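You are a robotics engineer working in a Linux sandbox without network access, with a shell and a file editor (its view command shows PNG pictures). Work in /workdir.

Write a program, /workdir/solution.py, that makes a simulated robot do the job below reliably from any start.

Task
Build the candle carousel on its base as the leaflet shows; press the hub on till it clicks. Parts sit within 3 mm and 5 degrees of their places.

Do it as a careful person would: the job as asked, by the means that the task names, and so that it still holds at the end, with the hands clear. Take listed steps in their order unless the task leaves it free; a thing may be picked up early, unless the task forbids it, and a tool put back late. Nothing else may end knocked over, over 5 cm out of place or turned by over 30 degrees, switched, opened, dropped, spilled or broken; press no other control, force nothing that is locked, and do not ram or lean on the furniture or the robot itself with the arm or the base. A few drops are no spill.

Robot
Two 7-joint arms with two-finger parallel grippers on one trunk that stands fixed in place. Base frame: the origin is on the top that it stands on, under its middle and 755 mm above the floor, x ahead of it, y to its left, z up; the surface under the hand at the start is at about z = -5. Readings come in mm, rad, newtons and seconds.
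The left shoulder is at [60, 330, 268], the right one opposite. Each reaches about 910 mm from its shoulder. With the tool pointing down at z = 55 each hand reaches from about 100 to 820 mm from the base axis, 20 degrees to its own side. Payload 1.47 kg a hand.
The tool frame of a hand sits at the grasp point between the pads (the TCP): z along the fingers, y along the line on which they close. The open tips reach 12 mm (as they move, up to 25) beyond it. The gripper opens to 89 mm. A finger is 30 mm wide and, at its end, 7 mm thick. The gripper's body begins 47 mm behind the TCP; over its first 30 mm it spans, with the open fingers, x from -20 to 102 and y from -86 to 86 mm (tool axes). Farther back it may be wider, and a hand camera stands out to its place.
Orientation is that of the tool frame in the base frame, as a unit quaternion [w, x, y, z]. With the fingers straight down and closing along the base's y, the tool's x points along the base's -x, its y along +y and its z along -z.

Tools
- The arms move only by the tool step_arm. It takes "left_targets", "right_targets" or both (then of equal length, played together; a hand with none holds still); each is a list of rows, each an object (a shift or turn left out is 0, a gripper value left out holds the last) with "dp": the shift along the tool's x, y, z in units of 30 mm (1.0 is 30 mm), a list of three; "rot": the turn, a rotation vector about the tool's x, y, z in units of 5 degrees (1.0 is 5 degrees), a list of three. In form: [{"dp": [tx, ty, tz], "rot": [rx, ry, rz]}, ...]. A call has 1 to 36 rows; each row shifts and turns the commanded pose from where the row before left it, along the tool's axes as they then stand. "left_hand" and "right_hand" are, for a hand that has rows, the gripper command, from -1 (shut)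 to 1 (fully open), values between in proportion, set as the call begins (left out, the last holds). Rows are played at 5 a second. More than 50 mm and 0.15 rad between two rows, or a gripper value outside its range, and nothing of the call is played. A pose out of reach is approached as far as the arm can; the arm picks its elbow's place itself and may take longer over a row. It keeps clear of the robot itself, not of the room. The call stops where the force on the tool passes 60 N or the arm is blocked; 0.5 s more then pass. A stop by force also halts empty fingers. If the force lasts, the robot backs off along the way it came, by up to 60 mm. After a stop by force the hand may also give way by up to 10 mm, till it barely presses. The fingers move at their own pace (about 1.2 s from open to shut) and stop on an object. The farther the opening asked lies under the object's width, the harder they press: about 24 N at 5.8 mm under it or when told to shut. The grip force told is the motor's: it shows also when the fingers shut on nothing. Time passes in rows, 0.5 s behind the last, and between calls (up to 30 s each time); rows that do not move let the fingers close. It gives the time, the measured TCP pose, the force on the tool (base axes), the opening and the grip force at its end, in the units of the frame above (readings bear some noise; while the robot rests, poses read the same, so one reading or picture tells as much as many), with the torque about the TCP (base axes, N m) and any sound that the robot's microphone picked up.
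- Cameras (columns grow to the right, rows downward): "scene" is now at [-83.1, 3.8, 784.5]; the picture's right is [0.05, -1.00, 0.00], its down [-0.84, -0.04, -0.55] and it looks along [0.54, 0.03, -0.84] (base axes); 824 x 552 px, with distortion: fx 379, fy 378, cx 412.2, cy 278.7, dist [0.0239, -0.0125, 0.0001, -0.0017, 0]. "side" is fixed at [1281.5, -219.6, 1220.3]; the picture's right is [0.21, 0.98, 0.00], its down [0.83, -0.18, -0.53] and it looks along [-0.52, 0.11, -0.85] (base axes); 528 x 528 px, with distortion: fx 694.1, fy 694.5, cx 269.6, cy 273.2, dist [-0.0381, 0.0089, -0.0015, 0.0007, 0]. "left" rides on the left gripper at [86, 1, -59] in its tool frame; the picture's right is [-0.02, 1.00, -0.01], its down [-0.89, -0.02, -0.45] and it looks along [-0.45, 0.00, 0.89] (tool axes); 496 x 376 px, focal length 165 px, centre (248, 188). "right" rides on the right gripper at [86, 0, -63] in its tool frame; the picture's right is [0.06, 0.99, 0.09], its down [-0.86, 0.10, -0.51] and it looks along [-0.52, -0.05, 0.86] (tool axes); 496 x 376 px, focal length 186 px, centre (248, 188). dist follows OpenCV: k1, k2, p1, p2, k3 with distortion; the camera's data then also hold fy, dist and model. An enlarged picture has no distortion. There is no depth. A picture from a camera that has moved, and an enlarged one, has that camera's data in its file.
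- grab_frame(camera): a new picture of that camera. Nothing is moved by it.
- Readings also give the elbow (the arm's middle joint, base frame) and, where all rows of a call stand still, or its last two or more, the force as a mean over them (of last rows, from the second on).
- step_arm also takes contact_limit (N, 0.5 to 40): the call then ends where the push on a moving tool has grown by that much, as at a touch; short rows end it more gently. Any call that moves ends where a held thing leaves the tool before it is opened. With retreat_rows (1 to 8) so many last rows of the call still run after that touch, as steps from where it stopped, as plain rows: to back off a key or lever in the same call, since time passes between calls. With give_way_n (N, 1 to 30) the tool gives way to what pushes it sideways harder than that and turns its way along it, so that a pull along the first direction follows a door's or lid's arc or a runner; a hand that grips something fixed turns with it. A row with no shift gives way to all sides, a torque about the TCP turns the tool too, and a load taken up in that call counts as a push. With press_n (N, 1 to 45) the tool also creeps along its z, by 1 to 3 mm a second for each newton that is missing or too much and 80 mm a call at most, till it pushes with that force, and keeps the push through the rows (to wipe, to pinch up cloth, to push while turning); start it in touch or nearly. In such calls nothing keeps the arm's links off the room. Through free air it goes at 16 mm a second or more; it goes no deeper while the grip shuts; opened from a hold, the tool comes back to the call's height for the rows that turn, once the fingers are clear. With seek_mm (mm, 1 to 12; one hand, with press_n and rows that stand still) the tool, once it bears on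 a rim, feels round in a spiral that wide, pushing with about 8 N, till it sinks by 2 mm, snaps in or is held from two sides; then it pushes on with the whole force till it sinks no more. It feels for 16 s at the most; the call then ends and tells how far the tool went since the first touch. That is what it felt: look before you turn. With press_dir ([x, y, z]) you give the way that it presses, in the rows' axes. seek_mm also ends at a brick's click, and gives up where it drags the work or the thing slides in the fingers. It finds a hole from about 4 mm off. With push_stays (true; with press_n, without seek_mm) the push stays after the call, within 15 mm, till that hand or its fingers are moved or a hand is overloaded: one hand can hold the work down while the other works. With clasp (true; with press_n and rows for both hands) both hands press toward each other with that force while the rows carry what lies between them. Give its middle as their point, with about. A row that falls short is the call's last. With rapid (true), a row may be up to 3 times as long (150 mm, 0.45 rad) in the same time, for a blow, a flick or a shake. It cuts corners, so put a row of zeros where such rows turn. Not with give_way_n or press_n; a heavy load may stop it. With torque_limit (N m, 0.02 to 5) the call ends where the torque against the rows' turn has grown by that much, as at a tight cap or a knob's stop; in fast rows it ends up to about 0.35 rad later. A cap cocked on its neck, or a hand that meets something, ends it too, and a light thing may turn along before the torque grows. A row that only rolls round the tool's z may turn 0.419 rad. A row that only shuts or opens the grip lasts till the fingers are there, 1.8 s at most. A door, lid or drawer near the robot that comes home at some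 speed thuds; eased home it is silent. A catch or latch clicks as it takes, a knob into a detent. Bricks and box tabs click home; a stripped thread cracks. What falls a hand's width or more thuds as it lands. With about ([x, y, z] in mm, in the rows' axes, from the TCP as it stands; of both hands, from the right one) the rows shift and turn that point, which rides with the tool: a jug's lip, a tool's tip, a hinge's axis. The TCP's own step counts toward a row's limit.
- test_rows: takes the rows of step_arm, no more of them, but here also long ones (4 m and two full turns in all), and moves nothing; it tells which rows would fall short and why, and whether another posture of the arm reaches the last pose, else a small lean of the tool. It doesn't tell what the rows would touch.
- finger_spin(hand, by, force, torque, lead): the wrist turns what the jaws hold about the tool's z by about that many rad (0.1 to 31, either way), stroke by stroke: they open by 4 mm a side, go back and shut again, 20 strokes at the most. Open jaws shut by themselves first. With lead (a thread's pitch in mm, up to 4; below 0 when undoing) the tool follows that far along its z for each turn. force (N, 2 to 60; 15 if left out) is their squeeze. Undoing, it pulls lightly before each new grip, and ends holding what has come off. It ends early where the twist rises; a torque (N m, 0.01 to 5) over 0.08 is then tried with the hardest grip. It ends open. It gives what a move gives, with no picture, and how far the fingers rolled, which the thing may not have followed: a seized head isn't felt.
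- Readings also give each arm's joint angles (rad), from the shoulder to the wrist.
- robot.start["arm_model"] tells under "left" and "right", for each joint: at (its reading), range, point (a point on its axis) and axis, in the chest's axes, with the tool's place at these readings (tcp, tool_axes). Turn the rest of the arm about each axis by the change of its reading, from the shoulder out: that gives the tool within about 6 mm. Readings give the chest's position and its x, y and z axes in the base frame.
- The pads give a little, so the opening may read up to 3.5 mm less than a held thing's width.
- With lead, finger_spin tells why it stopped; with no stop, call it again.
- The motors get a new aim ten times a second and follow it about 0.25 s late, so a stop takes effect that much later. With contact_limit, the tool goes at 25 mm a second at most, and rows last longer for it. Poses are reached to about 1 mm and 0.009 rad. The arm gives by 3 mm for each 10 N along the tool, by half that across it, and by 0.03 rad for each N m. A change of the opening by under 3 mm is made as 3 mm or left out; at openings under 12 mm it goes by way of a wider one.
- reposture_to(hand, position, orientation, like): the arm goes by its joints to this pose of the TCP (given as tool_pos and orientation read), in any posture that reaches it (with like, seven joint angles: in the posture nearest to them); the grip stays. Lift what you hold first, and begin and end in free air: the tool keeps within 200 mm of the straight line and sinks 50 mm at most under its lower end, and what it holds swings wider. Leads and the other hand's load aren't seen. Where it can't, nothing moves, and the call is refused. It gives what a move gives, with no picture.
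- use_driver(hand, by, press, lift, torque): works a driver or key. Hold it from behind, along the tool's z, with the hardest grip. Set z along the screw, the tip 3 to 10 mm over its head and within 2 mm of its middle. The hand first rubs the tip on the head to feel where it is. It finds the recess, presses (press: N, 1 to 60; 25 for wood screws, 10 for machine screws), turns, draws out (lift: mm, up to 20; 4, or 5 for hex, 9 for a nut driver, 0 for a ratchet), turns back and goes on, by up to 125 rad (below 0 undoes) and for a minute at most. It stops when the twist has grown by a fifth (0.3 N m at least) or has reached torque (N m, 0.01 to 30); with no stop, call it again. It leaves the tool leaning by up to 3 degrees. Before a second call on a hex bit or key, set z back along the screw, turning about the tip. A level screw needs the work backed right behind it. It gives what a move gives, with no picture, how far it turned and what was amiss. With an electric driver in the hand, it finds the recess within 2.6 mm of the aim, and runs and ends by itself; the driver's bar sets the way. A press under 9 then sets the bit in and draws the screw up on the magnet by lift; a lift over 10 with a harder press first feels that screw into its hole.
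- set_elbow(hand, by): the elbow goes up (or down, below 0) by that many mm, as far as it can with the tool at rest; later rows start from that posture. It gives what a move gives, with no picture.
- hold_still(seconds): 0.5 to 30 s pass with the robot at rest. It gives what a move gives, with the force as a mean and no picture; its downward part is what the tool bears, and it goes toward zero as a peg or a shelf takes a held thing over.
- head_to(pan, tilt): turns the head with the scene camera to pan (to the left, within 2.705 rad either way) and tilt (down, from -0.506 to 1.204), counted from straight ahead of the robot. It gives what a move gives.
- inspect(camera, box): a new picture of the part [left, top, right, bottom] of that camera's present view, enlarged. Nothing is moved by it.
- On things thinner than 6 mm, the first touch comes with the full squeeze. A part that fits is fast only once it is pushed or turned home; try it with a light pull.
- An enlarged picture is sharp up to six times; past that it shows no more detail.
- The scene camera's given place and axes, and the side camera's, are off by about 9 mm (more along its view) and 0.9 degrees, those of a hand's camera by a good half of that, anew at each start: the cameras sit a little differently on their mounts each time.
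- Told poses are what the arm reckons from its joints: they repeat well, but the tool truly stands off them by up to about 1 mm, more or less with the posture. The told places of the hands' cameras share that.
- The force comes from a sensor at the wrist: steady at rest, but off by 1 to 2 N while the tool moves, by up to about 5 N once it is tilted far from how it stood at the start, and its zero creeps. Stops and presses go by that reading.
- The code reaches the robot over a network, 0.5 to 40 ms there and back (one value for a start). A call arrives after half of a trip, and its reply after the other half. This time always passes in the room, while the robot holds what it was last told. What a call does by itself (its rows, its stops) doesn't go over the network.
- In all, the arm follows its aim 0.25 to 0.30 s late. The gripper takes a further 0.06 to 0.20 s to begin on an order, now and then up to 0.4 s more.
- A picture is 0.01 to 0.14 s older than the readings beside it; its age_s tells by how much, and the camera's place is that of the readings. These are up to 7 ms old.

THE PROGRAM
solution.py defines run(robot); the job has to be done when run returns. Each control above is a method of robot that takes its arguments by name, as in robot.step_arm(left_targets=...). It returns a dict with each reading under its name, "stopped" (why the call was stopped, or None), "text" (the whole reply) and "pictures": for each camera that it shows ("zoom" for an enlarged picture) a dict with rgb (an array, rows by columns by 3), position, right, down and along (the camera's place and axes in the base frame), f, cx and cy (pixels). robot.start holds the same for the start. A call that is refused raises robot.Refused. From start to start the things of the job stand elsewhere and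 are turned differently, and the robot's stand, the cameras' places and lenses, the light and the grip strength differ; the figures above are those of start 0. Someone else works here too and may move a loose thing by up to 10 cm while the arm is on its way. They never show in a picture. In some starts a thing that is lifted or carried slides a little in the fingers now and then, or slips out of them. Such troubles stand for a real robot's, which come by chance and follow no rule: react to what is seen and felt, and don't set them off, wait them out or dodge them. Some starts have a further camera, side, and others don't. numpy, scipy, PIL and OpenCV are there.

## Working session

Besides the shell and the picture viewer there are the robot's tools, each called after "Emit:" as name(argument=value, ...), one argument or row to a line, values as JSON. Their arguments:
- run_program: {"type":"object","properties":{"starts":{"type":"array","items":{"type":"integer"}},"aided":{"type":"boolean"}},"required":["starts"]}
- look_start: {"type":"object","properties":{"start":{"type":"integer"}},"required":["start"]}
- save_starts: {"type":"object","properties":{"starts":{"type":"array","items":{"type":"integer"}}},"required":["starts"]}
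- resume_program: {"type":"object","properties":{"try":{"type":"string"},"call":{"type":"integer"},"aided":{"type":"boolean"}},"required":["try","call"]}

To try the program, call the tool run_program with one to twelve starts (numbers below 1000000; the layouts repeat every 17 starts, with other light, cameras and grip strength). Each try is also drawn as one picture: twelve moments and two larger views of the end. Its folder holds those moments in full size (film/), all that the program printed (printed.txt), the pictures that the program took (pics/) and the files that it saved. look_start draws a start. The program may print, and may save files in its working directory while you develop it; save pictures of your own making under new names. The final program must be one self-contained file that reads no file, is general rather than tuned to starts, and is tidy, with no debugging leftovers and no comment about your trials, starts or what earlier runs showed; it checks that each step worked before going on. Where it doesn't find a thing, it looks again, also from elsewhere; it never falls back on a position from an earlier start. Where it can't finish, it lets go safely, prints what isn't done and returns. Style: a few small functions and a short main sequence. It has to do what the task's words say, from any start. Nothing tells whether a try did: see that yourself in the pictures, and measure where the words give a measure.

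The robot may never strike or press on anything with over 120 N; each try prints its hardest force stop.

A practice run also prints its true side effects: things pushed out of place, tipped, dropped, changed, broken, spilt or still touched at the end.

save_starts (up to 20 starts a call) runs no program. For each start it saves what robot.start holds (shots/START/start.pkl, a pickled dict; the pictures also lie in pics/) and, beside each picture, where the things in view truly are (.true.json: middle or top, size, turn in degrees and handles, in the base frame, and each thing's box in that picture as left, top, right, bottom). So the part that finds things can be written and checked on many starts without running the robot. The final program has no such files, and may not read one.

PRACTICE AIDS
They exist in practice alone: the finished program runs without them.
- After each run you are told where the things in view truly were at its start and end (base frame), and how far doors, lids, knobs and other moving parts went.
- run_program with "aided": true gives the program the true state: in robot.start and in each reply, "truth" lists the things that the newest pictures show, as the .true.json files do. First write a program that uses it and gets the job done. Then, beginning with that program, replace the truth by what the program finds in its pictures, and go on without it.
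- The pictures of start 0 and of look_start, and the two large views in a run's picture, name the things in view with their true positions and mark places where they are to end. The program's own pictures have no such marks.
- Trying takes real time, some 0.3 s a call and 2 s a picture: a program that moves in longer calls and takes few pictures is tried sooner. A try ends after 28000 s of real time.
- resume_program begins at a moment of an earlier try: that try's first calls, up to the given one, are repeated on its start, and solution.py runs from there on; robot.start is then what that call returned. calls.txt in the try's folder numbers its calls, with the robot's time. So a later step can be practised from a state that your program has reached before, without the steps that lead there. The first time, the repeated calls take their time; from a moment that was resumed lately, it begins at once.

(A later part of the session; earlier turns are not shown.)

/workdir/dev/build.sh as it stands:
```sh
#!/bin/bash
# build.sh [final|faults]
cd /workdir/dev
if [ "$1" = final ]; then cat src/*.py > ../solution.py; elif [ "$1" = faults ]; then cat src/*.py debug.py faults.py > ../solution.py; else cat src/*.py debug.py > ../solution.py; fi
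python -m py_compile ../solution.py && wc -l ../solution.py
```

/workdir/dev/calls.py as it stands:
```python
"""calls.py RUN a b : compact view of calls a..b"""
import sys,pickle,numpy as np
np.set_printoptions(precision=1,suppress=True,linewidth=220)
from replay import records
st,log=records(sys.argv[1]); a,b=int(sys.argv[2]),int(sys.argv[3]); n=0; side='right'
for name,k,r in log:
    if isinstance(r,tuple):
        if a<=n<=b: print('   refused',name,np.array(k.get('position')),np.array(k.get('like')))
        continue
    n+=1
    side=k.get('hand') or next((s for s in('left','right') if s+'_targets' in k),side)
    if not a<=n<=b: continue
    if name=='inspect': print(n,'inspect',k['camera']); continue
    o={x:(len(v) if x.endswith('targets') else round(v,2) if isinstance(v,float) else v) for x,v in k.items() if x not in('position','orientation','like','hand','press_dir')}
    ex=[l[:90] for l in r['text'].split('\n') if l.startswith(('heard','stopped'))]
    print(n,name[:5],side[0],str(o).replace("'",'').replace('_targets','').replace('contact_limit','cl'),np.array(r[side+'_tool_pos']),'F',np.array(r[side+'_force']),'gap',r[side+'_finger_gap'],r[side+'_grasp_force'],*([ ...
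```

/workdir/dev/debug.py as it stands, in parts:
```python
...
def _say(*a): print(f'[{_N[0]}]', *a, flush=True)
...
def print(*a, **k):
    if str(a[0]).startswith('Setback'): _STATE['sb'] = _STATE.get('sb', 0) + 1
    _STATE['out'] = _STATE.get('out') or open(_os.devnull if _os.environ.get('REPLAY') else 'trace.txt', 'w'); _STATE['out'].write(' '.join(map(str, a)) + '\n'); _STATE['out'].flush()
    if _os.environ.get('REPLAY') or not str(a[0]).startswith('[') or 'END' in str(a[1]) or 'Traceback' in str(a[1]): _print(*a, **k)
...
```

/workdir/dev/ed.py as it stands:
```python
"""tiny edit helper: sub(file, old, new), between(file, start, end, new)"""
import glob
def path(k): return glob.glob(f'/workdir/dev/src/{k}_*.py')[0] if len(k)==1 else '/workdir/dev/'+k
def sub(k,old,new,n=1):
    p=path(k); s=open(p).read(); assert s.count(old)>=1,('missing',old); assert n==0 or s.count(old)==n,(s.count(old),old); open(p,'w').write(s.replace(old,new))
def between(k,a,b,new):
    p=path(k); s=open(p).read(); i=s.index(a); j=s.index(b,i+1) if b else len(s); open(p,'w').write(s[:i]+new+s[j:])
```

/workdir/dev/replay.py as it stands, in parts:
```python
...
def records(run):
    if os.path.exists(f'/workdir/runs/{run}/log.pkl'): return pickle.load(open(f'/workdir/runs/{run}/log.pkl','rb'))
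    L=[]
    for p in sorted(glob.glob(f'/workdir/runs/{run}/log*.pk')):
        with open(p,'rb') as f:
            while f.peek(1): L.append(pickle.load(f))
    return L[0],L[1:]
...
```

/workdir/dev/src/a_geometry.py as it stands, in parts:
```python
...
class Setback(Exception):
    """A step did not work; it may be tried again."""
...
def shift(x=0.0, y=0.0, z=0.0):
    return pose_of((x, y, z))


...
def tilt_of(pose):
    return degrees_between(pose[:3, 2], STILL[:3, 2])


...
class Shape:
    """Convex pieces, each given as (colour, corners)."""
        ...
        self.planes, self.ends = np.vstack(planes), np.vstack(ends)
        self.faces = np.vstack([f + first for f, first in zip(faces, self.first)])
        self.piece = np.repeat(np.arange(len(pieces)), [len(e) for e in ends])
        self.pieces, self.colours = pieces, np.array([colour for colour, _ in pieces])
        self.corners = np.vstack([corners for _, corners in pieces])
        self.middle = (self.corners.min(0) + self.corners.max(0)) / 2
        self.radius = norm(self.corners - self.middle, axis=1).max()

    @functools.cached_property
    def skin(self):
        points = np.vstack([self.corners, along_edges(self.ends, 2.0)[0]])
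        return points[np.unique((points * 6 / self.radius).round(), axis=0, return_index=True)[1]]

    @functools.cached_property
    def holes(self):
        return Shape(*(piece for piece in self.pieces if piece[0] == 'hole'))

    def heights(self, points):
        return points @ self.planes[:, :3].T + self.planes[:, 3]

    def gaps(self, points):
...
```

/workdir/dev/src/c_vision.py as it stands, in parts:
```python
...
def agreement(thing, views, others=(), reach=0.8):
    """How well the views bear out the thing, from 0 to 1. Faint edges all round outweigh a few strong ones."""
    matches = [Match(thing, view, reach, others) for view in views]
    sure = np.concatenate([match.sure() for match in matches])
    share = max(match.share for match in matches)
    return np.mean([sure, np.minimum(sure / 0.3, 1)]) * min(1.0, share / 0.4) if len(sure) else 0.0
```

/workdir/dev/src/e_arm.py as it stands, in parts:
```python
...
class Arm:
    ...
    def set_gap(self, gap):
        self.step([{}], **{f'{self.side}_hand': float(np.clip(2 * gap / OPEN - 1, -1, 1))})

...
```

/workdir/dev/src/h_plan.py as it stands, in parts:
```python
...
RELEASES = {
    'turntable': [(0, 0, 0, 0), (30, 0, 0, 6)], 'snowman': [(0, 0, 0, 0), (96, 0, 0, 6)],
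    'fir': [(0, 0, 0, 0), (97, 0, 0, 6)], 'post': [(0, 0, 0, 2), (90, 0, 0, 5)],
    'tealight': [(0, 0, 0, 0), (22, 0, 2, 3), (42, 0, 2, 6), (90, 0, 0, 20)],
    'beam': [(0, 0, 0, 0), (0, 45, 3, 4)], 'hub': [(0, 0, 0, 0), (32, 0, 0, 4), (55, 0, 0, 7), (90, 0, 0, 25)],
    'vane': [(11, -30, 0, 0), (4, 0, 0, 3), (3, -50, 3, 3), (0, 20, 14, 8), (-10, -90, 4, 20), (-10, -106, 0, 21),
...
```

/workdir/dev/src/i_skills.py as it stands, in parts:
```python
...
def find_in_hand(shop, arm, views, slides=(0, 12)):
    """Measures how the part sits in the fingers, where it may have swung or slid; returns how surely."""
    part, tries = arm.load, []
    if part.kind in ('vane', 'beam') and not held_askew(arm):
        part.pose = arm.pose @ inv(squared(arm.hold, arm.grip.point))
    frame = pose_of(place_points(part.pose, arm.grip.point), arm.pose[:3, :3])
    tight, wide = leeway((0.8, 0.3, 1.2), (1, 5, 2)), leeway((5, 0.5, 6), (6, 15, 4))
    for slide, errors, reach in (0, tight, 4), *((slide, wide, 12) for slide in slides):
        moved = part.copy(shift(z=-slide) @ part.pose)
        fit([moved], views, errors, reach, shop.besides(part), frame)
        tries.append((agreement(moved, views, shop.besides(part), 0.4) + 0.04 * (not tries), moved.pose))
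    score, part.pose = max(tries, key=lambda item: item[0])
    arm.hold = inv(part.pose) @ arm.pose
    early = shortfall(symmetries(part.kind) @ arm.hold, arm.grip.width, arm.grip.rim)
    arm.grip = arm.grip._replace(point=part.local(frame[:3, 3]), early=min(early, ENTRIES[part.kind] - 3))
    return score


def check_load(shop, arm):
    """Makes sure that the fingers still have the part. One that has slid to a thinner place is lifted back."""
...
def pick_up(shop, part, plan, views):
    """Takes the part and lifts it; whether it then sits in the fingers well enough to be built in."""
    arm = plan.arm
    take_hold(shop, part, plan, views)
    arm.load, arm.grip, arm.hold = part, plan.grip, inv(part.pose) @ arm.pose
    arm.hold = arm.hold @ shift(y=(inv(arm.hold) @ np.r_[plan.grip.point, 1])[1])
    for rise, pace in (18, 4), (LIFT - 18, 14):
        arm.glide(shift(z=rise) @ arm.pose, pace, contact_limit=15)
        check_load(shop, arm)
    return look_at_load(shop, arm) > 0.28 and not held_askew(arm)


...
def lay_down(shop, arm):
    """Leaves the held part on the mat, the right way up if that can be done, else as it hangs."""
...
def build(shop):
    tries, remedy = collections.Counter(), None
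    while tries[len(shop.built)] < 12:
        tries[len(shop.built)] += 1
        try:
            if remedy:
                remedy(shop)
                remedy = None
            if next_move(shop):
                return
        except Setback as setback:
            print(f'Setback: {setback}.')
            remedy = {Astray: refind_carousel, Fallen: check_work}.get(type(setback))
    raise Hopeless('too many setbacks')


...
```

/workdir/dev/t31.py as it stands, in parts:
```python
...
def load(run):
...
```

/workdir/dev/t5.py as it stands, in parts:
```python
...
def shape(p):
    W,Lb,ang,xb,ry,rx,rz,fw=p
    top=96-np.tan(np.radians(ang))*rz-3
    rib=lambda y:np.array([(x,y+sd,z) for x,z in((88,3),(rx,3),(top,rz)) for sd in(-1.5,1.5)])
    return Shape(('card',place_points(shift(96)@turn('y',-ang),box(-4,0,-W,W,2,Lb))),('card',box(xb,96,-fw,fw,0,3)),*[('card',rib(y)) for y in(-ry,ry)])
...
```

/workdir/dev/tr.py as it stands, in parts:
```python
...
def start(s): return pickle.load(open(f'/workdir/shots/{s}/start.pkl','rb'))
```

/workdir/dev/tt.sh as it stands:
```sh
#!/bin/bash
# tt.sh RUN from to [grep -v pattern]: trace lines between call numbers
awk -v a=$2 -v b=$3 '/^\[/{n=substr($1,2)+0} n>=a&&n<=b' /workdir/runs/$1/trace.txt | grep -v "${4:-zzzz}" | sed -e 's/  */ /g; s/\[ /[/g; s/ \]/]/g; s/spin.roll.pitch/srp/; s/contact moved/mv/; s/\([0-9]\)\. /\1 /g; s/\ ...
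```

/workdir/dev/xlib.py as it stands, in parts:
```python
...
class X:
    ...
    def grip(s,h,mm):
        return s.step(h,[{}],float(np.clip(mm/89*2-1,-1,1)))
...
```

```bash
cat /tmp/bash_jobs.1000/fe3485444800/stdout
```

```text
388
034 224_0845 vane 1 col 2 [0.64 0.75 0.76] plain 2 [0.76 0.81 0.82] d [1.4 1.7]
034 224_0853 vane 2 col 2 [0.41 0.44 0.47] plain 2 [0.66 0.7  0.76] d [1.8 2.5]
037 309_0143 snowman 1 col 1 [0.58 0.68 0.38] plain 0 [0.76 0.73 0.45] d [ 6.4 19.6]
037 309_0792 vane 1 col 2 [0.66 0.65 0.71] plain 0 [0.77 0.76 0.79] d [1.  2.2]
037 310_0234 tealight 1 col 1 [0.72 0.77 0.44] plain 1 [0.76 0.81 0.49] d [2.9 7.3]
037 310_0543 vane 2 col 0 [0.55 0.57 0.58] plain 2 [0.63 0.66 0.67] d [1.1 1.4]
037 310_0569 vane 1 col 2 [0.72 0.75 0.77] plain 0 [0.8  0.82 0.83] d [1.3 2.3]
038 208_0629 vane 1 col 0 [0.7  0.72 0.73] plain 2 [0.74 0.78 0.79] d [2.2 1.7]
038 210_0166 snowman 2 col 0 [0.36 0.36 0.37] plain 2 [0.53 0.57 0.58] d [4.7 5.1]
038 210_0194 fir 1 col 2 [0.5  0.56 0.56] plain 2 [0.66 0.76 0.77] d [2.6 2.5]
038 210_0253 tealight 2 col 1 [0.69 0.73 0.  ] plain 1 [0.7  0.75 0.  ] d [ 1.9 13.3]
038 210_0531 vane 2 col 2 [0.73 0.78 0.78] plain 0 [0.87 0.85 0.86] d [1.9 2. ]
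038 210_0567 vane 2 col 1 [0.59 0.64 0.64] plain 0 [0.75 0.78 0.78] d [1.3 1.3]
038 210_0571 vane 2 col 0 [0.65 0.67 0.67] plain 2 [0.74 0.78 0.79] d [1.4 1.5]
038 210_0786 vane 1 col 1 [0.51 0.61 0.39] plain 1 [0.69 0.77 0.5 ] d [ 2.7 16.4]
038 218_0707 vane 1 col 1 [0.18 0.58 0.42] plain 1 [0.21 0.65 0.5 ] d [ 5.5 12.8]
038 218_0759 vane 1 col 1 [0.29 0.43 0.27] plain 1 [0.38 0.53 0.29] d [ 5.8 19.3]
038 218_0768 vane 1 col 2 [0.31 0.45 0.5 ] plain 2 [0.39 0.54 0.54] d [ 5.7 17.8]
038 218_0932 vane 1 col 2 [0.36 0.72 0.76] plain 2 [0.41 0.72 0.79] d [3.7 4.4]
038 218_1118 vane 1 col 1 [0.61 0.73 0.49] plain 1 [0.66 0.8  0.53] d [6.5 8.1]
038 218_1121 vane 1 col 1 [0.64 0.79 0.72] plain 1 [0.7  0.84 0.79] d [6.9 6.9]
038 218_1154 vane 1 col 2 [0.67 0.68 0.72] plain 2 [0.77 0.76 0.84] d [0.7 8.3]
038 224_0223 snowman 2 col 1 [0.46 0.5  0.47] plain 0 [0.77 0.63 0.61] d [13.4 14.2]
038 224_0229 snowman 1 col 2 [0.33 0.56 0.57] plain 1 [0.57 0.81 0.79] d [13.9 14. ]
038 224_0279 snowman 2 col 1 [0.45 0.54 0.51] plain 0 [0.77 0.64 0.63] d [13.1 13.8]
038 224_0283 snowman 2 col 0 [0.39 0.41 0.35] plain 1 [0.48 0.53 0.45] d [ 1.4 11. ]
038 224_0333 snowman 2 col 1 [0.39 0.45 0.43] plain 0 [0.49 0.52 0.5 ] d [18.7 18.5]
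038 224_0375 snowman 1 col 0 [0.38 0.41 0.23] plain 1 [0.6  0.72 0.34] d [ 1.4 13.1]
038 224_1014 vane 1 col 2 [0.65 0.7  0.78] plain 2 [0.77 0.79 0.84] d [1.9 2.5]
038 224_1023 vane 2 col 0 [0.43 0.45 0.46] plain 2 [0.69 0.72 0.76] d [1.2 3.1]
turntable 32 [[0.72, 0.73, 0.77], [0.77, 0.78, 0.84]]
snowman 41 [[0.34, 0.38, 0.51], [0.47, 0.57, 0.67]]
fir 26 [[0.48, 0.5, 0.57], [0.6, 0.68, 0.72]]
tealight 46 [[0.64, 0.66, 0.75], [0.66, 0.69, 0.78]]
post 45 [[0.54, 0.64, 0.7], [0.75, 0.77, 0.82]]
beam 22 [[0.67, 0.68, 0.76], [0.71, 0.72, 0.81]]
hub 23 [[0.61, 0.67, 0.76], [0.65, 0.72, 0.82]]
vane 153 [[0.36, 0.57, 0.73], [0.42, 0.68, 0.81]]
```

```bash
cd /workdir/dev; python - <<'EOF'
from ed import *
sub('a','''    def heights(self, points):''','''    @functools.cached_property
    def colourless(self):
        return Shape(*((f'any {colour}', corners) for colour, corners in self.pieces))

    def heights(self, points):''')
sub('i','''        tries.append((agreement(moved, views,''','''        moved.shape = part.shape.colourless
        tries.append((agreement(moved, views,''')
sub('i','''    """Measures how the part sits in the fingers, where it may have swung or slid; returns how surely."""
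''','''    """Measures how the part sits in the fingers, where it may have swung or slid; returns how surely.

    The hand shades the part, so the fits are judged without regard to colour.
    """
''')
sub('i','> 0.28 and','> 0.36 and')
sub('i','while tries[len(shop.built)] < 12:','while tries[len(shop.built)] < 20:')
EOF
cat > faults.py <<'EOF'

_FAULTS = {(357.2, 160.8, 331.3): {'turntable': 20, 'snowman': 20, 'post': 15, 'flip': 62},
           (365.6, 139.7, 340.7): {'turntable': 50, 'fir': 31, 'hub': 13, 'flip': 70},
           (385.2, 71.3, 357.2): {'hover': 1, 'snowman': 36, 'flip': 66}}
_th = take_hold
def take_hold(shop, part, plan, *a):
    _th(shop, part, plan, *a); faults = _FAULTS.get(tuple(shop.robot.start['left_tool_pos']), {}); arm = plan.arm
    if part.kind in faults and a and tilt_of(part.pose) < 10:
        by = faults.pop(part.kind) - (plan.grip.point[2] - 22 if part.kind in ('snowman', 'fir') else 0)
        _say('FAULT slide', part.kind, by); g = arm.glide
        def glide(t, *p, **k):
            del arm.glide; arm.set_gap(arm.gap + 8); g(shift(z=max(by, 0)) @ arm.pose); arm.set_gap(0)
        arm.glide = glide
_hv = hover
def hover(shop, arm, radius):
    faults = _FAULTS.get(tuple(shop.robot.start['left_tool_pos']), {})
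    if arm.load.kind == 'vane' and 'flip' in faults and len(shop.built) in (12, 13) and arm.load.failures == 1:
        keep = RELEASES['vane']; RELEASES['vane'] = [(-8, faults['flip'], h, h / 5) for h in (25, 35, 45)]; _say('FAULT flip')
        faults['n'] = faults.get('n', 0) + 1
        if faults['n'] == 2: del faults['flip']
        try: lay_down(shop, arm)
        finally: RELEASES['vane'] = keep
        raise Setback('flipped')
    r = _hv(shop, arm, radius)
    if faults.pop('hover', 0):
        _say('FAULT drop'); arm.glide(shift(7, 0, 8) @ arm.pose); arm.set_gap(arm.gap + 4); arm.set_gap(0); check_load(shop, arm); r = _hv(shop, arm, radius)
    return r
EOF
./build.sh faults
```

```text
2234 ../solution.py
```

Emit:
run_program(
  starts=[101,102,103,311,312,313],
)

```text
start 101: the program ran to its end; ended at 1294 s after 924 calls; force stops 0; side effects: none; picture: runs/039_start101/film.png
truly, at the start (base frame, mm): carousel base middle [569.0, -32.0, 32.0], turned 93.0 degrees; carousel turntable middle [442.0, 321.0, 76.0], turned 40.0 degrees; carousel fir middle [512.0, 133.0, 49.0], turned 100.0 degrees; carousel snowman middle [445.0, 242.0, 20.0], turned -64.0 degrees; tealight middle [575.0, 173.0, 18.0], turned -65.0 degrees; carousel post middle [443.0, 121.0, 73.0], turned 100.0 degrees; tealight middle [558.0, 267.0, 18.0], turned -63.0 degrees; carousel post middle [431.0, 190.0, 73.0], turned 101.0 degrees; carousel beam middle [644.0, 200.0, 21.0], turned -77.0 degrees; carousel vane middle [753.0, -181.0, 10.0], turned -123.0 degrees; carousel vane middle [616.0, -221.0, 25.0], turned -80.0 degrees; carousel vane middle [527.0, -237.0, 25.0], turned -80.0 degrees; carousel vane middle [750.0, -335.0, 13.0],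 turned -146.0 degrees; carousel vane middle [641.0, -364.0, 25.0], turned -80.0 degrees; carousel vane middle [505.0, -422.0, 10.0], turned -67.0 degrees; vane hub middle [607.0, 338.0, 33.0], turned 62.0 degrees
truly, at the end (base frame, mm): carousel base middle [569.0, -32.0, 32.0], turned 93.0 degrees; carousel turntable middle [569.0, -32.0, 108.0], turned -88.0 degrees; carousel fir middle [568.0, 3.0, 77.0], turned 137.0 degrees; carousel snowman middle [570.0, -65.0, 72.0], turned 101.0 degrees; tealight middle [495.0, -35.0, 36.0], turned 61.0 degrees; carousel post middle [565.0, 38.0, 88.0], turned 123.0 degrees; tealight middle [642.0, -28.0, 36.0], turned -90.0 degrees; carousel post middle [572.0, -102.0, 88.0], turned -85.0 degrees; carousel beam middle [569.0, -32.0, 144.0], turned -87.0 degrees; carousel vane middle [507.0, -68.0, 178.0], turned -149.0 degrees; carousel vane middle [570.0, -104.0, 178.0], turned -89.0 degrees; carousel vane middle [507.0, 4.0, 178.0], turned 151.0 degrees; carousel vane middle [568.0, 40.0, 178.0], turned 91.0 degrees; carousel vane middle [632.0, -67.0, 178.0], turned -29.0 degrees; carousel vane middle [631.0, 5.0, 178.0], turned 31.0 degrees; vane hub middle [569.0, -32.0, 185.0], turned -89.0 degrees
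The turntable has slid in the fingers.
Setback: the vane cannot be put there as it is held.
Setback: flipped.
Setback: stopped (left hand): the held thing left the tool; the commanded pose is now the measured one.
Setback: the vane has slipped out of the fingers.
The carousel is built.
[924] END setbacks 4 real 1499s cpu 189s sim 1294.1

start 102: the program ran to its end; ended at 1033 s after 788 calls; force stops 0; side effects: none; picture: runs/039_start102/film.png
truly, at the start (base frame, mm): carousel base middle [454.0, -78.0, 31.0], turned -59.0 degrees; carousel turntable middle [232.0, 214.0, 75.0], turned -160.0 degrees; carousel fir middle [386.0, 57.0, 48.0], turned 120.0 degrees; carousel snowman middle [351.0, 118.0, 43.0], turned 120.0 degrees; tealight middle [442.0, 150.0, 18.0], turned -94.0 degrees; carousel post middle [325.0, 22.0, 73.0], turned 120.0 degrees; tealight middle [374.0, 234.0, 18.0], turned 17.0 degrees; carousel post middle [290.0, 83.0, 73.0], turned 120.0 degrees; carousel beam middle [486.0, 179.0, 20.0], turned -60.0 degrees; carousel vane middle [683.0, -195.0, 25.0], turned -60.0 degrees; carousel vane middle [605.0, -240.0, 25.0], turned -60.0 degrees; carousel vane middle [495.0, -277.0, 13.0], turned -16.0 degrees; carousel vane middle [786.0, -270.0, 12.0], turned 133.0 degrees; carousel vane middle [677.0, -366.0, 25.0], turned -60.0 degrees; carousel vane middle [600.0, -411.0, 25.0], turned -60.0 degrees; vane hub middle [400.0, 341.0, 32.0], turned -91.0 degrees
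truly, at the end (base frame, mm): carousel base middle [454.0, -78.0, 31.0], turned -59.0 degrees; carousel turntable middle [454.0, -78.0, 107.0], turned 120.0 degrees; carousel fir middle [472.0, -107.0, 77.0], turned 85.0 degrees; carousel snowman middle [437.0, -48.0, 72.0], turned -126.0 degrees; tealight middle [518.0, -40.0, 36.0], turned -93.0 degrees; carousel post middle [418.0, -18.0, 87.0], turned 165.0 degrees; tealight middle [390.0, -117.0, 36.0], turned -115.0 degrees; carousel post middle [491.0, -138.0, 87.0], turned 144.0 degrees; carousel beam middle [454.0, -78.0, 143.0], turned -59.0 degrees; carousel vane middle [349.0, 230.0, 16.0], turned -90.0 degrees; carousel vane middle [382.0, -78.0, 177.0], turned -179.0 degrees; carousel vane middle [491.0, -140.0, 177.0], turned -59.0 degrees; carousel vane middle [787.0, -270.0, 12.0], turned 132.0 degrees; carousel vane middle [677.0, -366.0, 24.0], turned -60.0 degrees; carousel vane middle [418.0, -16.0, 177.0], turned 121.0 degrees; vane hub middle [454.0, -78.0, 185.0], turned -59.0 degrees
The turntable has slid in the fingers.
The fir has slid in the fingers.
Setback: flipped.
Setback: the right arm has not got where it should.
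Setback: the right arm has not got where it should.
Setback: the right arm has not got where it should.
Setback: the right arm has not got where it should.
Setback: the right arm has not got where it should.
Setback: the right arm has not got where it should.
Setback: the right arm has not got where it should.
Setback: the right arm has not got where it should.
Setback: the right arm has not got where it should.
Setback: the right arm has not got where it should.
Setback: the right arm has not got where it should.
Setback: the right arm has not got where it should.
Setback: the right arm has not got where it should.
Setback: the right arm has not got where it should.
Setback: the right arm has not got where it should.
Setback: the right arm has not got where it should.
Setback: the right arm has not got where it should.
Setback: the right arm has not got where it should.
Setback: the right arm has not got where it should.
Stopped: too many setbacks. Not built in: vane, vane, vane.
Setback: the right arm has not got where it should.
[765] END setbacks 21 real 1272s cpu 204s sim 1033.2

start 103: the program ran to its end; ended at 1274 s after 904 calls; force stops 0; side effects: none; picture: runs/039_start103/film.png
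truly, at the start (base frame, mm): carousel base middle [513.0, -173.0, 36.0], turned 81.0 degrees; carousel turntable middle [522.0, 174.0, 80.0], turned 180.0 degrees; carousel fir middle [542.0, -24.0, 48.0], turned 101.0 degrees; carousel snowman middle [502.0, 51.0, 43.0], turned -129.0 degrees; tealight middle [602.0, -1.0, 22.0], turned 107.0 degrees; carousel post middle [451.0, 10.0, 77.0], turned -43.0 degrees; tealight middle [618.0, 109.0, 22.0], turned -147.0 degrees; carousel post middle [461.0, 79.0, 77.0], turned 82.0 degrees; carousel beam middle [668.0, 39.0, 25.0], turned -101.0 degrees; carousel vane middle [595.0, -383.0, 29.0], turned -98.0 degrees; carousel vane middle [506.0, -370.0, 29.0], turned -98.0 degrees; carousel vane middle [417.0, -356.0, 29.0], turned -98.0 degrees; carousel vane middle [574.0, -526.0, 29.0], turned -98.0 degrees; carousel vane middle [485.0, -513.0, 29.0], turned -98.0 degrees; carousel vane middle [396.0, -500.0, 29.0], turned -98.0 degrees; vane hub middle [702.0, 238.0, 37.0], turned 161.0 degrees
truly, at the end (base frame, mm): carousel base middle [513.0, -173.0, 36.0], turned 81.0 degrees; carousel turntable middle [513.0, -173.0, 112.0], turned -98.0 degrees; carousel fir middle [518.0, -140.0, 81.0], turned -145.0 degrees; carousel snowman middle [508.0, -207.0, 76.0], turned 138.0 degrees; tealight middle [586.0, -185.0, 40.0], turned 119.0 degrees; carousel post middle [524.0, -104.0, 92.0], turned -12.0 degrees; tealight middle [440.0, -162.0, 40.0], turned 41.0 degrees; carousel post middle [502.0, -242.0, 92.0], turned 158.0 degrees; carousel beam middle [513.0, -173.0, 148.0], turned -99.0 degrees; carousel vane middle [501.0, -245.0, 181.0], turned -99.0 degrees; carousel vane middle [524.0, -102.0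, 181.0], turned 81.0 degrees; carousel vane middle [569.0, -219.0, 181.0], turned -39.0 degrees; carousel vane middle [580.0, -148.0, 181.0], turned 21.0 degrees; carousel vane middle [446.0, -199.0, 181.0], turned -159.0 degrees; carousel vane middle [457.0, -128.0, 181.0], turned 141.0 degrees; vane hub middle [513.0, -173.0, 189.0], turned -159.0 degrees
Setback: the turntable has slipped out of the fingers.
The snowman has slid in the fingers.
Setback: flipped.
Setback: flipped.
The carousel is built.
[904] END setbacks 3 real 1491s cpu 214s sim 1273.6

start 311: the program ran to its end; ended at 989 s after 719 calls; force stops 0; side effects: none; picture: runs/039_start311/film.png
truly, at the start (base frame, mm): carousel base middle [516.0, -74.0, 32.0], turned -92.0 degrees; carousel turntable middle [501.0, 325.0, 76.0], turned 129.0 degrees; carousel fir middle [643.0, -148.0, 44.0], turned -161.0 degrees; carousel snowman middle [664.0, -52.0, 39.0], turned 133.0 degrees; tealight middle [579.0, 141.0, 18.0], turned 160.0 degrees; carousel post middle [423.0, 68.0, 70.0], turned -126.0 degrees; tealight middle [616.0, 264.0, 18.0], turned 81.0 degrees; carousel post middle [438.0, 162.0, 73.0], turned -83.0 degrees; carousel beam middle [662.0, 137.0, 18.0], turned 59.0 degrees; carousel vane middle [630.0, -279.0, 25.0], turned -91.0 degrees; carousel vane middle [540.0, -277.0, 25.0], turned -91.0 degrees; carousel vane middle [450.0, -276.0, 25.0], turned -91.0 degrees; carousel vane middle [627.0, -424.0, 25.0], turned -91.0 degrees; carousel vane middle [537.0, -422.0, 25.0], turned -91.0 degrees; carousel vane middle [447.0, -421.0, 25.0], turned -91.0 degrees; vane hub middle [677.0, 333.0, 33.0], turned -73.0 degrees
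truly, at the end (base frame, mm): carousel base middle [516.0, -74.0, 32.0], turned -92.0 degrees; carousel turntable middle [516.0, -74.0, 108.0], turned 89.0 degrees; carousel fir middle [515.0, -108.0, 77.0], turned -6.0 degrees; carousel snowman middle [517.0, -40.0, 72.0], turned -44.0 degrees; tealight middle [589.0, -77.0, 36.0], turned 145.0 degrees; carousel post middle [518.0, -5.0, 88.0], turned 9.0 degrees; tealight middle [441.0, -71.0, 36.0], turned -36.0 degrees; carousel post middle [513.0, -145.0, 88.0], turned -139.0 degrees; carousel beam middle [516.0, -74.0, 144.0], turned -92.0 degrees; carousel vane middle [514.0, -146.0, 177.0], turned -91.0 degrees; carousel vane middle [455.0, -36.0, 177.0], turned 148.0 degrees; carousel vane middle [577.0, -112.0, 177.0], turned -32.0 degrees; carousel vane middle [579.0, -40.0, 177.0], turned 29.0 degrees; carousel vane middle [518.0, -2.0, 177.0], turned 88.0 degrees; carousel vane middle [453.0, -108.0, 177.0], turned -152.0 degrees; vane hub middle [516.0, -74.0, 185.0], turned -32.0 degrees
The carousel is built.
[719] END setbacks 0 real 1218s cpu 170s sim 989.2

start 312: the program ran to its end; ended at 1141 s after 814 calls; force stops 0; side effects: none; picture: runs/039_start312/film.png
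truly, at the start (base frame, mm): carousel base middle [531.0, -133.0, 32.0], turned -106.0 degrees; carousel turntable middle [524.0, 272.0, 76.0], turned 127.0 degrees; carousel fir middle [490.0, 49.0, 44.0], turned -62.0 degrees; carousel snowman middle [583.0, 113.0, 39.0], turned -175.0 degrees; tealight middle [586.0, 59.0, 18.0], turned -167.0 degrees; carousel post middle [449.0, 61.0, 73.0], turned 86.0 degrees; tealight middle [607.0, 154.0, 18.0], turned -140.0 degrees; carousel post middle [454.0, 131.0, 73.0], turned -36.0 degrees; carousel beam middle [662.0, 94.0, 21.0], turned -102.0 degrees; carousel vane middle [703.0, -168.0, 7.0], turned -117.0 degrees; carousel vane middle [530.0, -313.0, 25.0], turned -94.0 degrees; carousel vane middle [240.0, -318.0, 4.0], turned -37.0 degrees; carousel vane middle [630.0, -373.0, 13.0], turned -178.0 degrees; carousel vane middle [519.0, -457.0, 25.0], turned -94.0 degrees; carousel vane middle [430.0, -451.0, 25.0], turned -94.0 degrees; vane hub middle [670.0, 258.0, 33.0], turned 52.0 degrees
truly, at the end (base frame, mm): carousel base middle [531.0, -134.0, 32.0], turned -106.0 degrees; carousel turntable middle [531.0, -134.0, 108.0], turned 73.0 degrees; carousel fir middle [522.0, -166.0, 77.0], turned 23.0 degrees; carousel snowman middle [541.0, -101.0, 72.0], turned -167.0 degrees; tealight middle [460.0, -114.0, 36.0], turned 10.0 degrees; carousel post middle [550.0, -66.0, 88.0], turned -153.0 degrees; tealight middle [602.0, -155.0, 36.0], turned -46.0 degrees; carousel post middle [512.0, -201.0, 88.0], turned 87.0 degrees; carousel beam middle [531.0, -134.0, 144.0], turned -106.0 degrees; carousel vane middle [462.0, -153.0, 178.0], turned -165.0 degrees; carousel vane middle [480.0, -83.0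, 178.0], turned 135.0 degrees; carousel vane middle [601.0, -114.0, 178.0], turned 15.0 degrees; carousel vane middle [549.0, -64.0, 178.0], turned 75.0 degrees; carousel vane middle [583.0, -184.0, 178.0], turned -45.0 degrees; carousel vane middle [513.0, -203.0, 178.0], turned -105.0 degrees; vane hub middle [531.0, -134.0, 185.0], turned 135.0 degrees
Setback: the fingers met something on the way to the vane.
The carousel is built.
[814] END setbacks 1 real 1400s cpu 231s sim 1140.6

start 313: the program ran to its end; ended at 1102 s after 782 calls; force stops 0; side effects: none; picture: runs/039_start313/film.png
truly, at the start (base frame, mm): carousel base middle [537.0, -116.0, 32.0], turned 87.0 degrees; carousel turntable middle [450.0, 278.0, 76.0], turned 103.0 degrees; carousel fir middle [466.0, 4.0, 20.0], turned 176.0 degrees; carousel snowman middle [467.0, 144.0, 44.0], turned 108.0 degrees; tealight middle [549.0, 129.0, 18.0], turned -68.0 degrees; carousel post middle [395.0, 76.0, 73.0], turned 88.0 degrees; tealight middle [545.0, 207.0, 18.0], turned -171.0 degrees; carousel post middle [398.0, 146.0, 73.0], turned 0.0 degrees; carousel beam middle [623.0, 145.0, 21.0], turned -99.0 degrees; carousel vane middle [582.0, -298.0, 25.0], turned -92.0 degrees; carousel vane middle [492.0, -294.0, 25.0], turned -92.0 degrees; carousel vane middle [402.0, -291.0, 25.0], turned -92.0 degrees; carousel vane middle [577.0, -443.0, 25.0], turned -92.0 degrees; carousel vane middle [487.0, -439.0, 25.0], turned -92.0 degrees; carousel vane middle [397.0, -436.0, 25.0], turned -92.0 degrees; vane hub middle [637.0, 312.0, 33.0], turned 144.0 degrees
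truly, at the end (base frame, mm): carousel base middle [538.0, -117.0, 32.0], turned 87.0 degrees; carousel turntable middle [538.0, -117.0, 108.0], turned -92.0 degrees; carousel fir middle [539.0, -83.0, 77.0], turned 179.0 degrees; carousel snowman middle [536.0, -151.0, 72.0], turned -7.0 degrees; tealight middle [464.0, -113.0, 36.0], turned 91.0 degrees; carousel post middle [541.0, -47.0, 88.0], turned 116.0 degrees; tealight middle [612.0, -120.0, 36.0], turned -79.0 degrees; carousel post middle [534.0, -187.0, 88.0], turned 113.0 degrees; carousel beam middle [538.0, -117.0, 144.0], turned -93.0 degrees; carousel vane middle [534.0, -189.0, 178.0], turned -93.0 degrees; carousel vane middle [602.0, -84.0, 178.0], turned 27.0 degrees; carousel vane middle [477.0, -78.0, 178.0], turned 147.0 degrees; carousel vane middle [598.0, -156.0, 177.0], turned -33.0 degrees; carousel vane middle [541.0, -45.0, 178.0], turned 87.0 degrees; carousel vane middle [474.0, -150.0, 178.0], turned -153.0 degrees; vane hub middle [538.0, -117.0, 185.0], turned -93.0 degrees
The carousel is built.
[782] END setbacks 0 real 1331s cpu 187s sim 1102.4
```

```bash
cd /workdir/dev; ./tt.sh 039_start102 660 745 'down\|carousel' | cut -c1-330 | head -30; python calls.py 039_start102 716 730 q | cut -c1-250
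```

```text
[660] REFUSED reposture_to it found no way there; nothing moved
[665] REFUSED reposture_to it found no way there; nothing moved
Setback: the right arm has not got where it should.
[670] REFUSED reposture_to it found no way there; nothing moved
Setback: the right arm has not got where it should.
[675] REFUSED reposture_to it found no way there; nothing moved
Setback: the right arm has not got where it should.
[680] REFUSED reposture_to it found no way there; nothing moved
Setback: the right arm has not got where it should.
[685] REFUSED reposture_to it found no way there; nothing moved
Setback: the right arm has not got where it should.
[690] REFUSED reposture_to it found no way there; nothing moved
Setback: the right arm has not got where it should.
[695] REFUSED reposture_to it found no way there; nothing moved
Setback: the right arm has not got where it should.
[700] REFUSED reposture_to it found no way there; nothing moved
Setback: the right arm has not got where it should.
[705] REFUSED reposture_to it found no way there; nothing moved
Setback: the right arm has not got where it should.
[710] REFUSED reposture_to it found no way there; nothing moved
Setback: the right arm has not got where it should.
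[715] REFUSED reposture_to it found no way there; nothing moved
Setback: the right arm has not got where it should.
[720] REFUSED reposture_to it found no way there; nothing moved
Setback: the right arm has not got where it should.
[725] REFUSED reposture_to it found no way there; nothing moved
Setback: the right arm has not got where it should.
[730] REFUSED reposture_to it found no way there; nothing moved
Setback: the right arm has not got where it should.
[735] REFUSED reposture_to it found no way there; nothing moved
716 step_ r {right: 1} [277.7 249.3 103.7] F [-3.3 -3.  -0.8] gap 21.1 0.1 q [0.7, 1.23, 1.21, 1.78, -2.21, 2.01, 0.53]
717 step_ r {right: 2} [277.7 249.3 103.7] F [-3.4 -2.9 -0.9] gap 21.1 0.0 q [0.7, 1.23, 1.21, 1.78, -2.21, 2.01, 0.53]
718 step_ r {right: 2} [277.7 249.3 103.7] F [-3.4 -2.9 -1. ] gap 21.1 0.1 q [0.7, 1.23, 1.21, 1.78, -2.21, 2.01, 0.53]
719 step_ r {right: 3} [277.7 249.3 103.7] F [-3.4 -2.9 -1. ] gap 21.1 0.1 q [0.7, 1.23, 1.21, 1.78, -2.21, 2.01, 0.53]
720 step_ r {right: 3} [277.7 249.3 103.7] F [-3.3 -3.  -0.9] gap 21.1 0.1 q [0.7, 1.23, 1.21, 1.78, -2.21, 2.01, 0.53]
   refused reposture_to [282.1 251.8 159.7] [ 0.7  1.1  1.2  1.8 -2.1  2.   0.5]
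721 step_ r {right: 1} [277.7 249.3 103.7] F [-3.4 -3.1 -0.8] gap 21.1 0.0 q [0.7, 1.23, 1.21, 1.78, -2.21, 2.01, 0.53]
722 step_ r {right: 2} [277.7 249.3 103.7] F [-3.3 -3.  -1. ] gap 21.1 0.1 q [0.7, 1.23, 1.21, 1.78, -2.21, 2.01, 0.53]
723 step_ r {right: 2} [277.7 249.3 103.7] F [-3.4 -3.  -0.9] gap 21.1 0.1 q [0.7, 1.23, 1.21, 1.78, -2.21, 2.01, 0.53]
724 step_ r {right: 3} [277.7 249.3 103.7] F [-3.4 -3.  -0.9] gap 21.1 0.0 q [0.7, 1.23, 1.21, 1.78, -2.21, 2.01, 0.53]
725 step_ r {right: 3} [277.7 249.3 103.7] F [-3.4 -3.  -0.9] gap 21.1 0.1 q [0.7, 1.23, 1.21, 1.78, -2.21, 2.01, 0.53]
   refused reposture_to [282.1 251.8 159.7] [ 0.7  1.1  1.2  1.8 -2.1  2.   0.5]
726 step_ r {right: 1} [277.7 249.3 103.7] F [-3.4 -3.  -1. ] gap 21.1 0.0 q [0.7, 1.23, 1.21, 1.78, -2.21, 2.01, 0.53]
727 step_ r {right: 2} [277.7 249.3 103.7] F [-3.4 -3.  -1. ] gap 21.1 0.0 q [0.7, 1.23, 1.21, 1.78, -2.21, 2.01, 0.53]
728 step_ r {right: 2} [277.7 249.3 103.7] F [-3.3 -3.1 -1. ] gap 21.1 0.1 q [0.7, 1.23, 1.21, 1.78, -2.21, 2.01, 0.53]
729 step_ r {right: 3} [277.7 249.3 103.7] F [-3.3 -2.9 -1.1] gap 21.1 0.0 q [0.7, 1.23, 1.21, 1.78, -2.21, 2.01, 0.53]
730 step_ r {right: 3} [277.7 249.3 103.7] F [-3.3 -3.  -0.9] gap 21.1 0.1 q [0.7, 1.23, 1.21, 1.78, -2.21, 2.01, 0.53]
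   refused reposture_to [282.1 251.8 159.7] [ 0.7  1.1  1.2  1.8 -2.1  2.   0.5]
```

```bash
cd /workdir/dev; for r in 101 102 103; do grep -A4 'FAULT slide\|FAULT drop' ../runs/039_start$r/trace.txt | cut -c1-125 | tr -s ' '; grep -A22 'FAULT flip' ../runs/039_start$r/trace.txt | grep 'study\|Setb\|FAULT' | tr -s ' '| cut -c1-150; done
```

```text
[87] FAULT slide turntable 20
The turntable has slid in the fingers.
[93] in hand s0.85 [0.77] contact moved [ 3.67 -0.01 19.83] rot [-0.1 -1.8 0.6] lean 0 q [-0. -0.14 0.02 2.52 0.01 0
[97] in hand s0.90 [0.79] contact moved [-0.35 0.1 0.3 ] rot [-0.1 0.1 -0.1] lean 1 q [-0.01 -0.25 0.02 2.43 0.01 0
[107] in hand s0.81 [0.73, 0.84] contact moved [-4.34 -0.29 0.25] rot [ 0.4 2.7 -0.4] lean 2 q [ 0.61 0.52 0.02 1.45 -
--
[331] FAULT slide post 15
[337] in hand s0.88 [0.74] contact moved [-2.66 -0.12 16.81] rot [0.4 1. 0.5] lean 0 q [ 0.59 -0.05 -0.09 2.23 0. 0.9
[344] in hand s0.85 [0.74, 0.78] contact moved [ 1.88 0.17 -2.35] rot [-0.2 -0.5 0.1] lean 1 q [ 0.54 0.41 -0.03 1.64 
[347] down 4 stop [ 0.7 -0.02 -0.01] F [0.2 0.5 0.4]
[350] in hand s0.90 [0.72, 0.73] contact moved [0.5 0.19 0.15] rot [ 0. 0. -0.2] lean 1 q [ 0.55 0.44 -0.03 1.66 0.0
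[634] FAULT flip
Setback: the vane cannot be put there as it is held.
[659] study vane [ 750.5 -335.3 12.8] ypr[-146.7 0.6 -16.9] s0.77 -> vane [ 750.5 -335.4 13. ] ypr[-146.4 -0. -18.9] s0.84 2.3s
[671] FAULT flip
Setback: flipped.
[691] study vane [ 495.3 -416.5 21.7] ypr[-66.4 4.2 -29.3] s0.75 -> vane [ 505.5 -422.6 9.2] ypr[-67.3 3.1 -28.9] s0.81 2.0s
[730] study vane [ 647.9 -395.9 44.9] ypr[-39.8 -8. 62.2] s0.84 -> vane [ 663.9 -383.2 16.1] ypr[-49.4 9.9 -30.1] s0.84 2.6s
[779] study vane [539. 339.5 18.5] ypr[-40. 3.2 -49.7] s0.81 -> vane [538.1 337.6 16.1] ypr[-37.9 9.8 -30.3] s0.83 2.0s
Setback: stopped (left hand): the held thing left the tool; the commanded pose is now the measured one.
[98] FAULT slide turntable 50
The turntable has slid in the fingers.
[104] in hand s0.89 [0.83] contact moved [-0.14 -0.24 50.05] rot [-0. -0.1 0. ] lean 0 q [ 1.23 0.41 0.04 1.72 -0.02 
[108] in hand s0.94 [0.86] contact moved [ 0.25 -0.08 -0.02] rot [-0.1 0.1 0.1] lean 0 q [ 1.22 0.34 0.05 1.54 -0.02 
[115] in hand s0.84 [0.84, 0.74] contact moved [ 0.54 -0.06 0.48] rot [ 0. -0. 0.6] lean 0 q [ 0.82 0.01 -0.25 2.07 
--
[190] FAULT slide fir 13.5
The fir has slid in the fingers.
[196] in hand s0.79 [0.65] contact moved [ 4.31 0.35 12.75] rot [-0.8 0.1 0.3] lean 14 q [0.66 0.26 0.01 2.13 0.06 1. 
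[200] in hand s0.79 [0.7] contact moved [ 0.4 -0.29 -0.7 ] rot [ 0.2 -0.6 -0.5] lean 14 q [0.66 0.16 0.01 2.08 0.06 1.15 0
[211] in hand s0.78 [0.65, 0.72] contact moved [-0.96 -0.02 1.42] rot [-0.2 0.3 -0.1] lean 15 q [ 0.83 0.77 0.02 1.16 
--
[445] FAULT slide hub 13
[451] in hand s0.89 [0.84] contact moved [-0.17 -0.07 13.82] rot [0. 0.1 0.1] lean 1 q [-0.02 -0.24 -0.02 2.68 0.02 0.6
[459] in hand s0.83 [0.75, 0.82] contact moved [-1.12 0.08 0.62] rot [ 0. -0.4 0. ] lean 0 q [ 0.79 0.32 0.01 1.58 -
[462] down 4 stop [-0.06 -0.3 0.14] F [-0.1 0.1 0.9]
[465] in hand s0.88 [0.78, 0.84] contact moved [ 0.43 0.02 -0.06] rot [-0.1 -0.4 0.1] lean 1 q [ 0.79 0.32 0.01 1.66 -
[637] FAULT flip
Setback: flipped.
Setback: the right arm has not got where it should.
Setback: the right arm has not got where it should.
Setback: the right arm has not got where it should.
Setback: the right arm has not got where it should.
Setback: the right arm has not got where it should.
Setback: the right arm has not got where it should.
Setback: the right arm has not got where it should.
[105] FAULT drop
Setback: the turntable has slipped out of the fingers.
[133] anyhow turntable [ 559.1 -177.2 119.2] ypr[82.4 -1.6 14.6] s0.87
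[133] study turntable [ 519.7 -172.5 107.9] ypr[81.5 -0.6 -0.5] s0.84 -> turntable [ 559.1 -177.2 119.2] ypr[82.4 -1.6 14.6
[133] plan 3.7 right at[ 0. 0. 81.] spin/roll/pitch[-0. 0. -0.] early0.0 lean15 0.2s
--
[191] FAULT slide snowman 16.0
The snowman has slid in the fingers.
[197] in hand s0.86 [0.72] contact moved [-0.83 -0.23 17.63] rot [ 0.3 0.3 -0.5] lean 1 q [0.7 0.54 0. 1.71 0.01 0.91 0
[201] in hand s0.87 [0.73] contact moved [ 0.33 -0. 0.48] rot [-0.1 0. -0.1] lean 1 q [0.7 0.46 0.01 1.65 0.01 1.04 0
[211] in hand s0.71 [0.47, 0.78] contact moved [ 0.55 -0.01 -1.93] rot [-0.3 0.2 -0.3] lean 1 q [ 0.37 0.08 -0.11 2.19 
[660] FAULT flip
Setback: flipped.
[686] study vane [ 574.7 -525.2 28.3] ypr[-98.3 3.1 1.4] s0.79 -> vane [ 574.5 -525.6 28.1] ypr[-98.3 3.1 1.1] s0.90 2.4s
[698] FAULT flip
Setback: flipped.
[726] study vane [ 395.9 -499.6 34. ] ypr[ -98.1 3.1 -178.5] s0.86 -> vane [ 396.7 -499.2 28.4] ypr[-98.4 3.3 1.2] s0.91 2.8s
[772] study vane [587.8 168.9 48.5] ypr[-79.9 -7.9 66. ] s0.90 -> vane [610.4 175.6 19.5] ypr[-77.7 9.6 -31.3] s0.89 2.3s
[815] study vane [688.9 193.6 48.6] ypr[-80.1 -8.1 66. ] s0.88 -> vane [722.6 201.1 17.5] ypr[-62.9 14.4 -44.3] s0.73 1.7s
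```

```bash
cd /workdir/dev; python calls.py 039_start102 640 662 q | cut -c1-200; python - <<'EOF'
from replay import *
s,L=records('039_start102'); L=[l for l in L if isinstance(l[2],dict)]
for i in 657,658,659,660,664: print(i+1,[x for x in L[i][2]['text'].split('\n') if not x.startswith(('left_','right_f','right_m','chest','head','right_g','right_j'))])
print(L[660][2]['left_joint angles'],L[660][2]['left_elbow'])
EOF
```

```text
640 repos r {} [567.  -39.4 122.6] F [-1.7 -0.4  0.1] gap 12.0 26.1 q [0.5, 0.59, 0.31, 1.63, -0.86, 1.23, -0.61]
641 repos r {} [552.7   3.2 145.7] F [-2.  -1.1 -0.3] gap 12.0 25.5 q [0.56, 0.57, 0.37, 1.67, -1.07, 1.28, -0.3]
642 repos r {} [531.9  55.4 175.6] F [-2.7 -1.8 -0.8] gap 12.0 26.1 q [0.64, 0.56, 0.44, 1.71, -1.29, 1.34, 0.01]
643 repos r {} [455.  179.7 254.1] F [-3.7 -2.9 -0.8] gap 12.0 26.1 q [0.78, 0.53, 0.58, 1.79, -1.74, 1.44, 0.65]
   refused reposture_to [307.3 249.1 128.6] [ 1.   0.7  0.6  1.8 -1.7  1.5  0.6]
644 step_ r {right: 3} [426.6 199.6 229.1] F [-3.6 -2.7 -1. ] gap 12.0 26.7 q [0.82, 0.57, 0.59, 1.79, -1.74, 1.45, 0.65]
645 step_ r {right: 3} [400.1 215.  203.4] F [-3.6 -3.  -0.9] gap 12.0 25.7 q [0.86, 0.61, 0.6, 1.79, -1.75, 1.45, 0.65]
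646 step_ r {right: 3} [369.5 228.3 178.4] F [-3.4 -2.8 -1. ] gap 12.0 25.8 q [0.91, 0.65, 0.6, 1.79, -1.75, 1.46, 0.65]
647 step_ r {right: 3} [339.3 240.1 153.5] F [-3.3 -3.1 -0.9] gap 12.0 26.1 q [0.94, 0.69, 0.61, 1.8, -1.76, 1.45, 0.65]
648 step_ r {right: 3} [317.5 245.9 136.7] F [-3.3 -3.3 -1. ] gap 12.0 25.7 q [0.98, 0.72, 0.62, 1.8, -1.76, 1.46, 0.65]
649 hold_ r {seconds: 0.5} [317.6 245.9 136.9] F [-3.4 -3.2 -1. ] gap 12.0 25.8 q [0.98, 0.72, 0.62, 1.8, -1.76, 1.46, 0.65]
650 inspect right
651 step_ r {right: 9, cl: 6} [307.6 249.   87. ] F [-3.5 -3.  -0.7] gap 12.0 25.8 q [1.03, 0.86, 0.6, 1.72, -1.78, 1.53, 0.68]
652 step_ r {right: 22, cl: 4} [306.7 252.3  93.6] F [-3.5 -3.1 -1. ] gap 12.0 25.7 q [0.66, 1.25, 1.19, 1.76, -2.26, 1.96, 0.51] stopped in row 1 (right hand): the arm was blocked (upper arm on somet
653 step_ r {right: 1, right_hand: -0.53} [306.9 252.2  93.6] F [-3.4 -2.9 -0.9] gap 21.1 0.1 q [0.66, 1.25, 1.19, 1.76, -2.26, 1.96, 0.51] heard: thud
654 step_ r {right: 4} [295.5 251.   98.5] F [-3.3 -2.9 -0.8] gap 21.1 0.2 q [0.68, 1.24, 1.2, 1.77, -2.24, 1.98, 0.52]
655 step_ r {right: 3, cl: 15} [277.5 249.3 103.8] F [-3.4 -3.  -0.8] gap 21.1 0.0 q [0.7, 1.23, 1.21, 1.78, -2.21, 2.01, 0.53]
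   refused reposture_to [285.5 253.3 149.1] [ 0.7  1.1  1.2  1.8 -2.1  2.   0.5]
656 step_ r {right: 1} [277.7 249.3 103.7] F [-3.5 -3.  -0.8] gap 21.1 0.1 q [0.7, 1.23, 1.21, 1.78, -2.21, 2.01, 0.53]
657 step_ r {right: 1} [277.7 249.3 103.7] F [-3.4 -2.9 -0.8] gap 21.1 0.1 q [0.7, 1.23, 1.21, 1.78, -2.21, 2.01, 0.53]
658 step_ r {right: 2} [277.7 249.3 103.7] F [-3.4 -3.  -0.9] gap 21.1 0.1 q [0.7, 1.23, 1.21, 1.78, -2.21, 2.01, 0.53]
659 step_ r {right: 2} [277.7 249.3 103.7] F [-3.4 -2.9 -0.8] gap 21.1 0.1 q [0.7, 1.23, 1.21, 1.78, -2.21, 2.01, 0.53]
660 step_ r {right: 3} [277.7 249.3 103.7] F [-3.4 -3.  -0.9] gap 21.1 0.1 q [0.7, 1.23, 1.21, 1.78, -2.21, 2.01, 0.53]
   refused reposture_to [282.1 251.8 159.7] [ 0.7  1.1  1.2  1.8 -2.1  2.   0.5]
661 step_ r {right: 1} [277.7 249.3 103.7] F [-3.2 -3.  -0.9] gap 21.1 0.1 q [0.7, 1.23, 1.21, 1.78, -2.21, 2.01, 0.53]
662 step_ r {right: 2} [277.7 249.3 103.7] F [-3.4 -3.  -0.9] gap 21.1 0.0 q [0.7, 1.23, 1.21, 1.78, -2.21, 2.01, 0.53]
658 ['t: 933.9', 'right_tool_pos: [277.7, 249.3, 103.7]', 'right_orientation: [0.42, 0.504, 0.643, 0.395]', 'right_elbow: [244.1, -109.9, 347.1]', 'right hand out of reach, approached as far as the arm can: row 1 (row 1: the arm would meet the other arm; short by 14.0 mm and 0.0 rad)', "right joints allow a turn about the tool's z of: [0.698, -0.175]", 'hardest press of base, trunk or arm so far: 48 N', 'stops so far: 1']
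659 ['t: 934.7', 'right_tool_pos: [277.7, 249.3, 103.7]', 'right_orientation: [0.42, 0.504, 0.643, 0.395]', 'right_elbow: [244.1, -109.9, 347.1]', 'right hand out of reach, approached as far as the arm can: row 1 (row 1: the arm would meet the other arm; short by 19.0 mm and 0.0 rad)', "right joints allow a turn about the tool's z of: [0.698, -0.175]", 'hardest press of base, trunk or arm so far: 48 N', 'stops so far: 1']
660 ['t: 935.5', 'right_tool_pos: [277.7, 249.3, 103.7]', 'right_orientation: [0.42, 0.504, 0.643, 0.395]', 'right_elbow: [244.1, -109.9, 347.1]', 'right hand out of reach, approached as far as the arm can: row 1 (row 1: the arm would meet the other arm; short by 15.0 mm and 0.0 rad)', "right joints allow a turn about the tool's z of: [0.698, -0.175]", 'hardest press of base, trunk or arm so far: 48 N', 'stops so far: 1']
661 ['t: 937.2', 'right_tool_pos: [277.7, 249.3, 103.7]', 'right_orientation: [0.42, 0.504, 0.643, 0.395]', 'right_elbow: [244.1, -109.9, 347.1]', 'right hand out of reach, approached as far as the arm can: row 1 (row 1: the arm would meet the other arm; short by 12.0 mm and 0.0 rad)', "right joints allow a turn about the tool's z of: [0.698, -0.175]", 'hardest press of base, trunk or arm so far: 48 N', 'stops so far: 1']
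665 ['t: 940.2', 'right_tool_pos: [277.8, 249.3, 103.7]', 'right_orientation: [0.42, 0.504, 0.643, 0.395]', 'right_elbow: [244.1, -109.9, 347.1]', 'right hand out of reach, approached as far as the arm can: row 1 (row 1: the arm would meet the other arm; short by 19.0 mm and 0.0 rad)', "right joints allow a turn about the tool's z of: [0.698, -0.175]", 'hardest press of base, trunk or arm so far: 48 N', 'stops so far: 1']
[0.698, -0.298, -0.499, 0.897, -0.002, 1.201, 0.003] [43.9, 376.0, 561.9]
```

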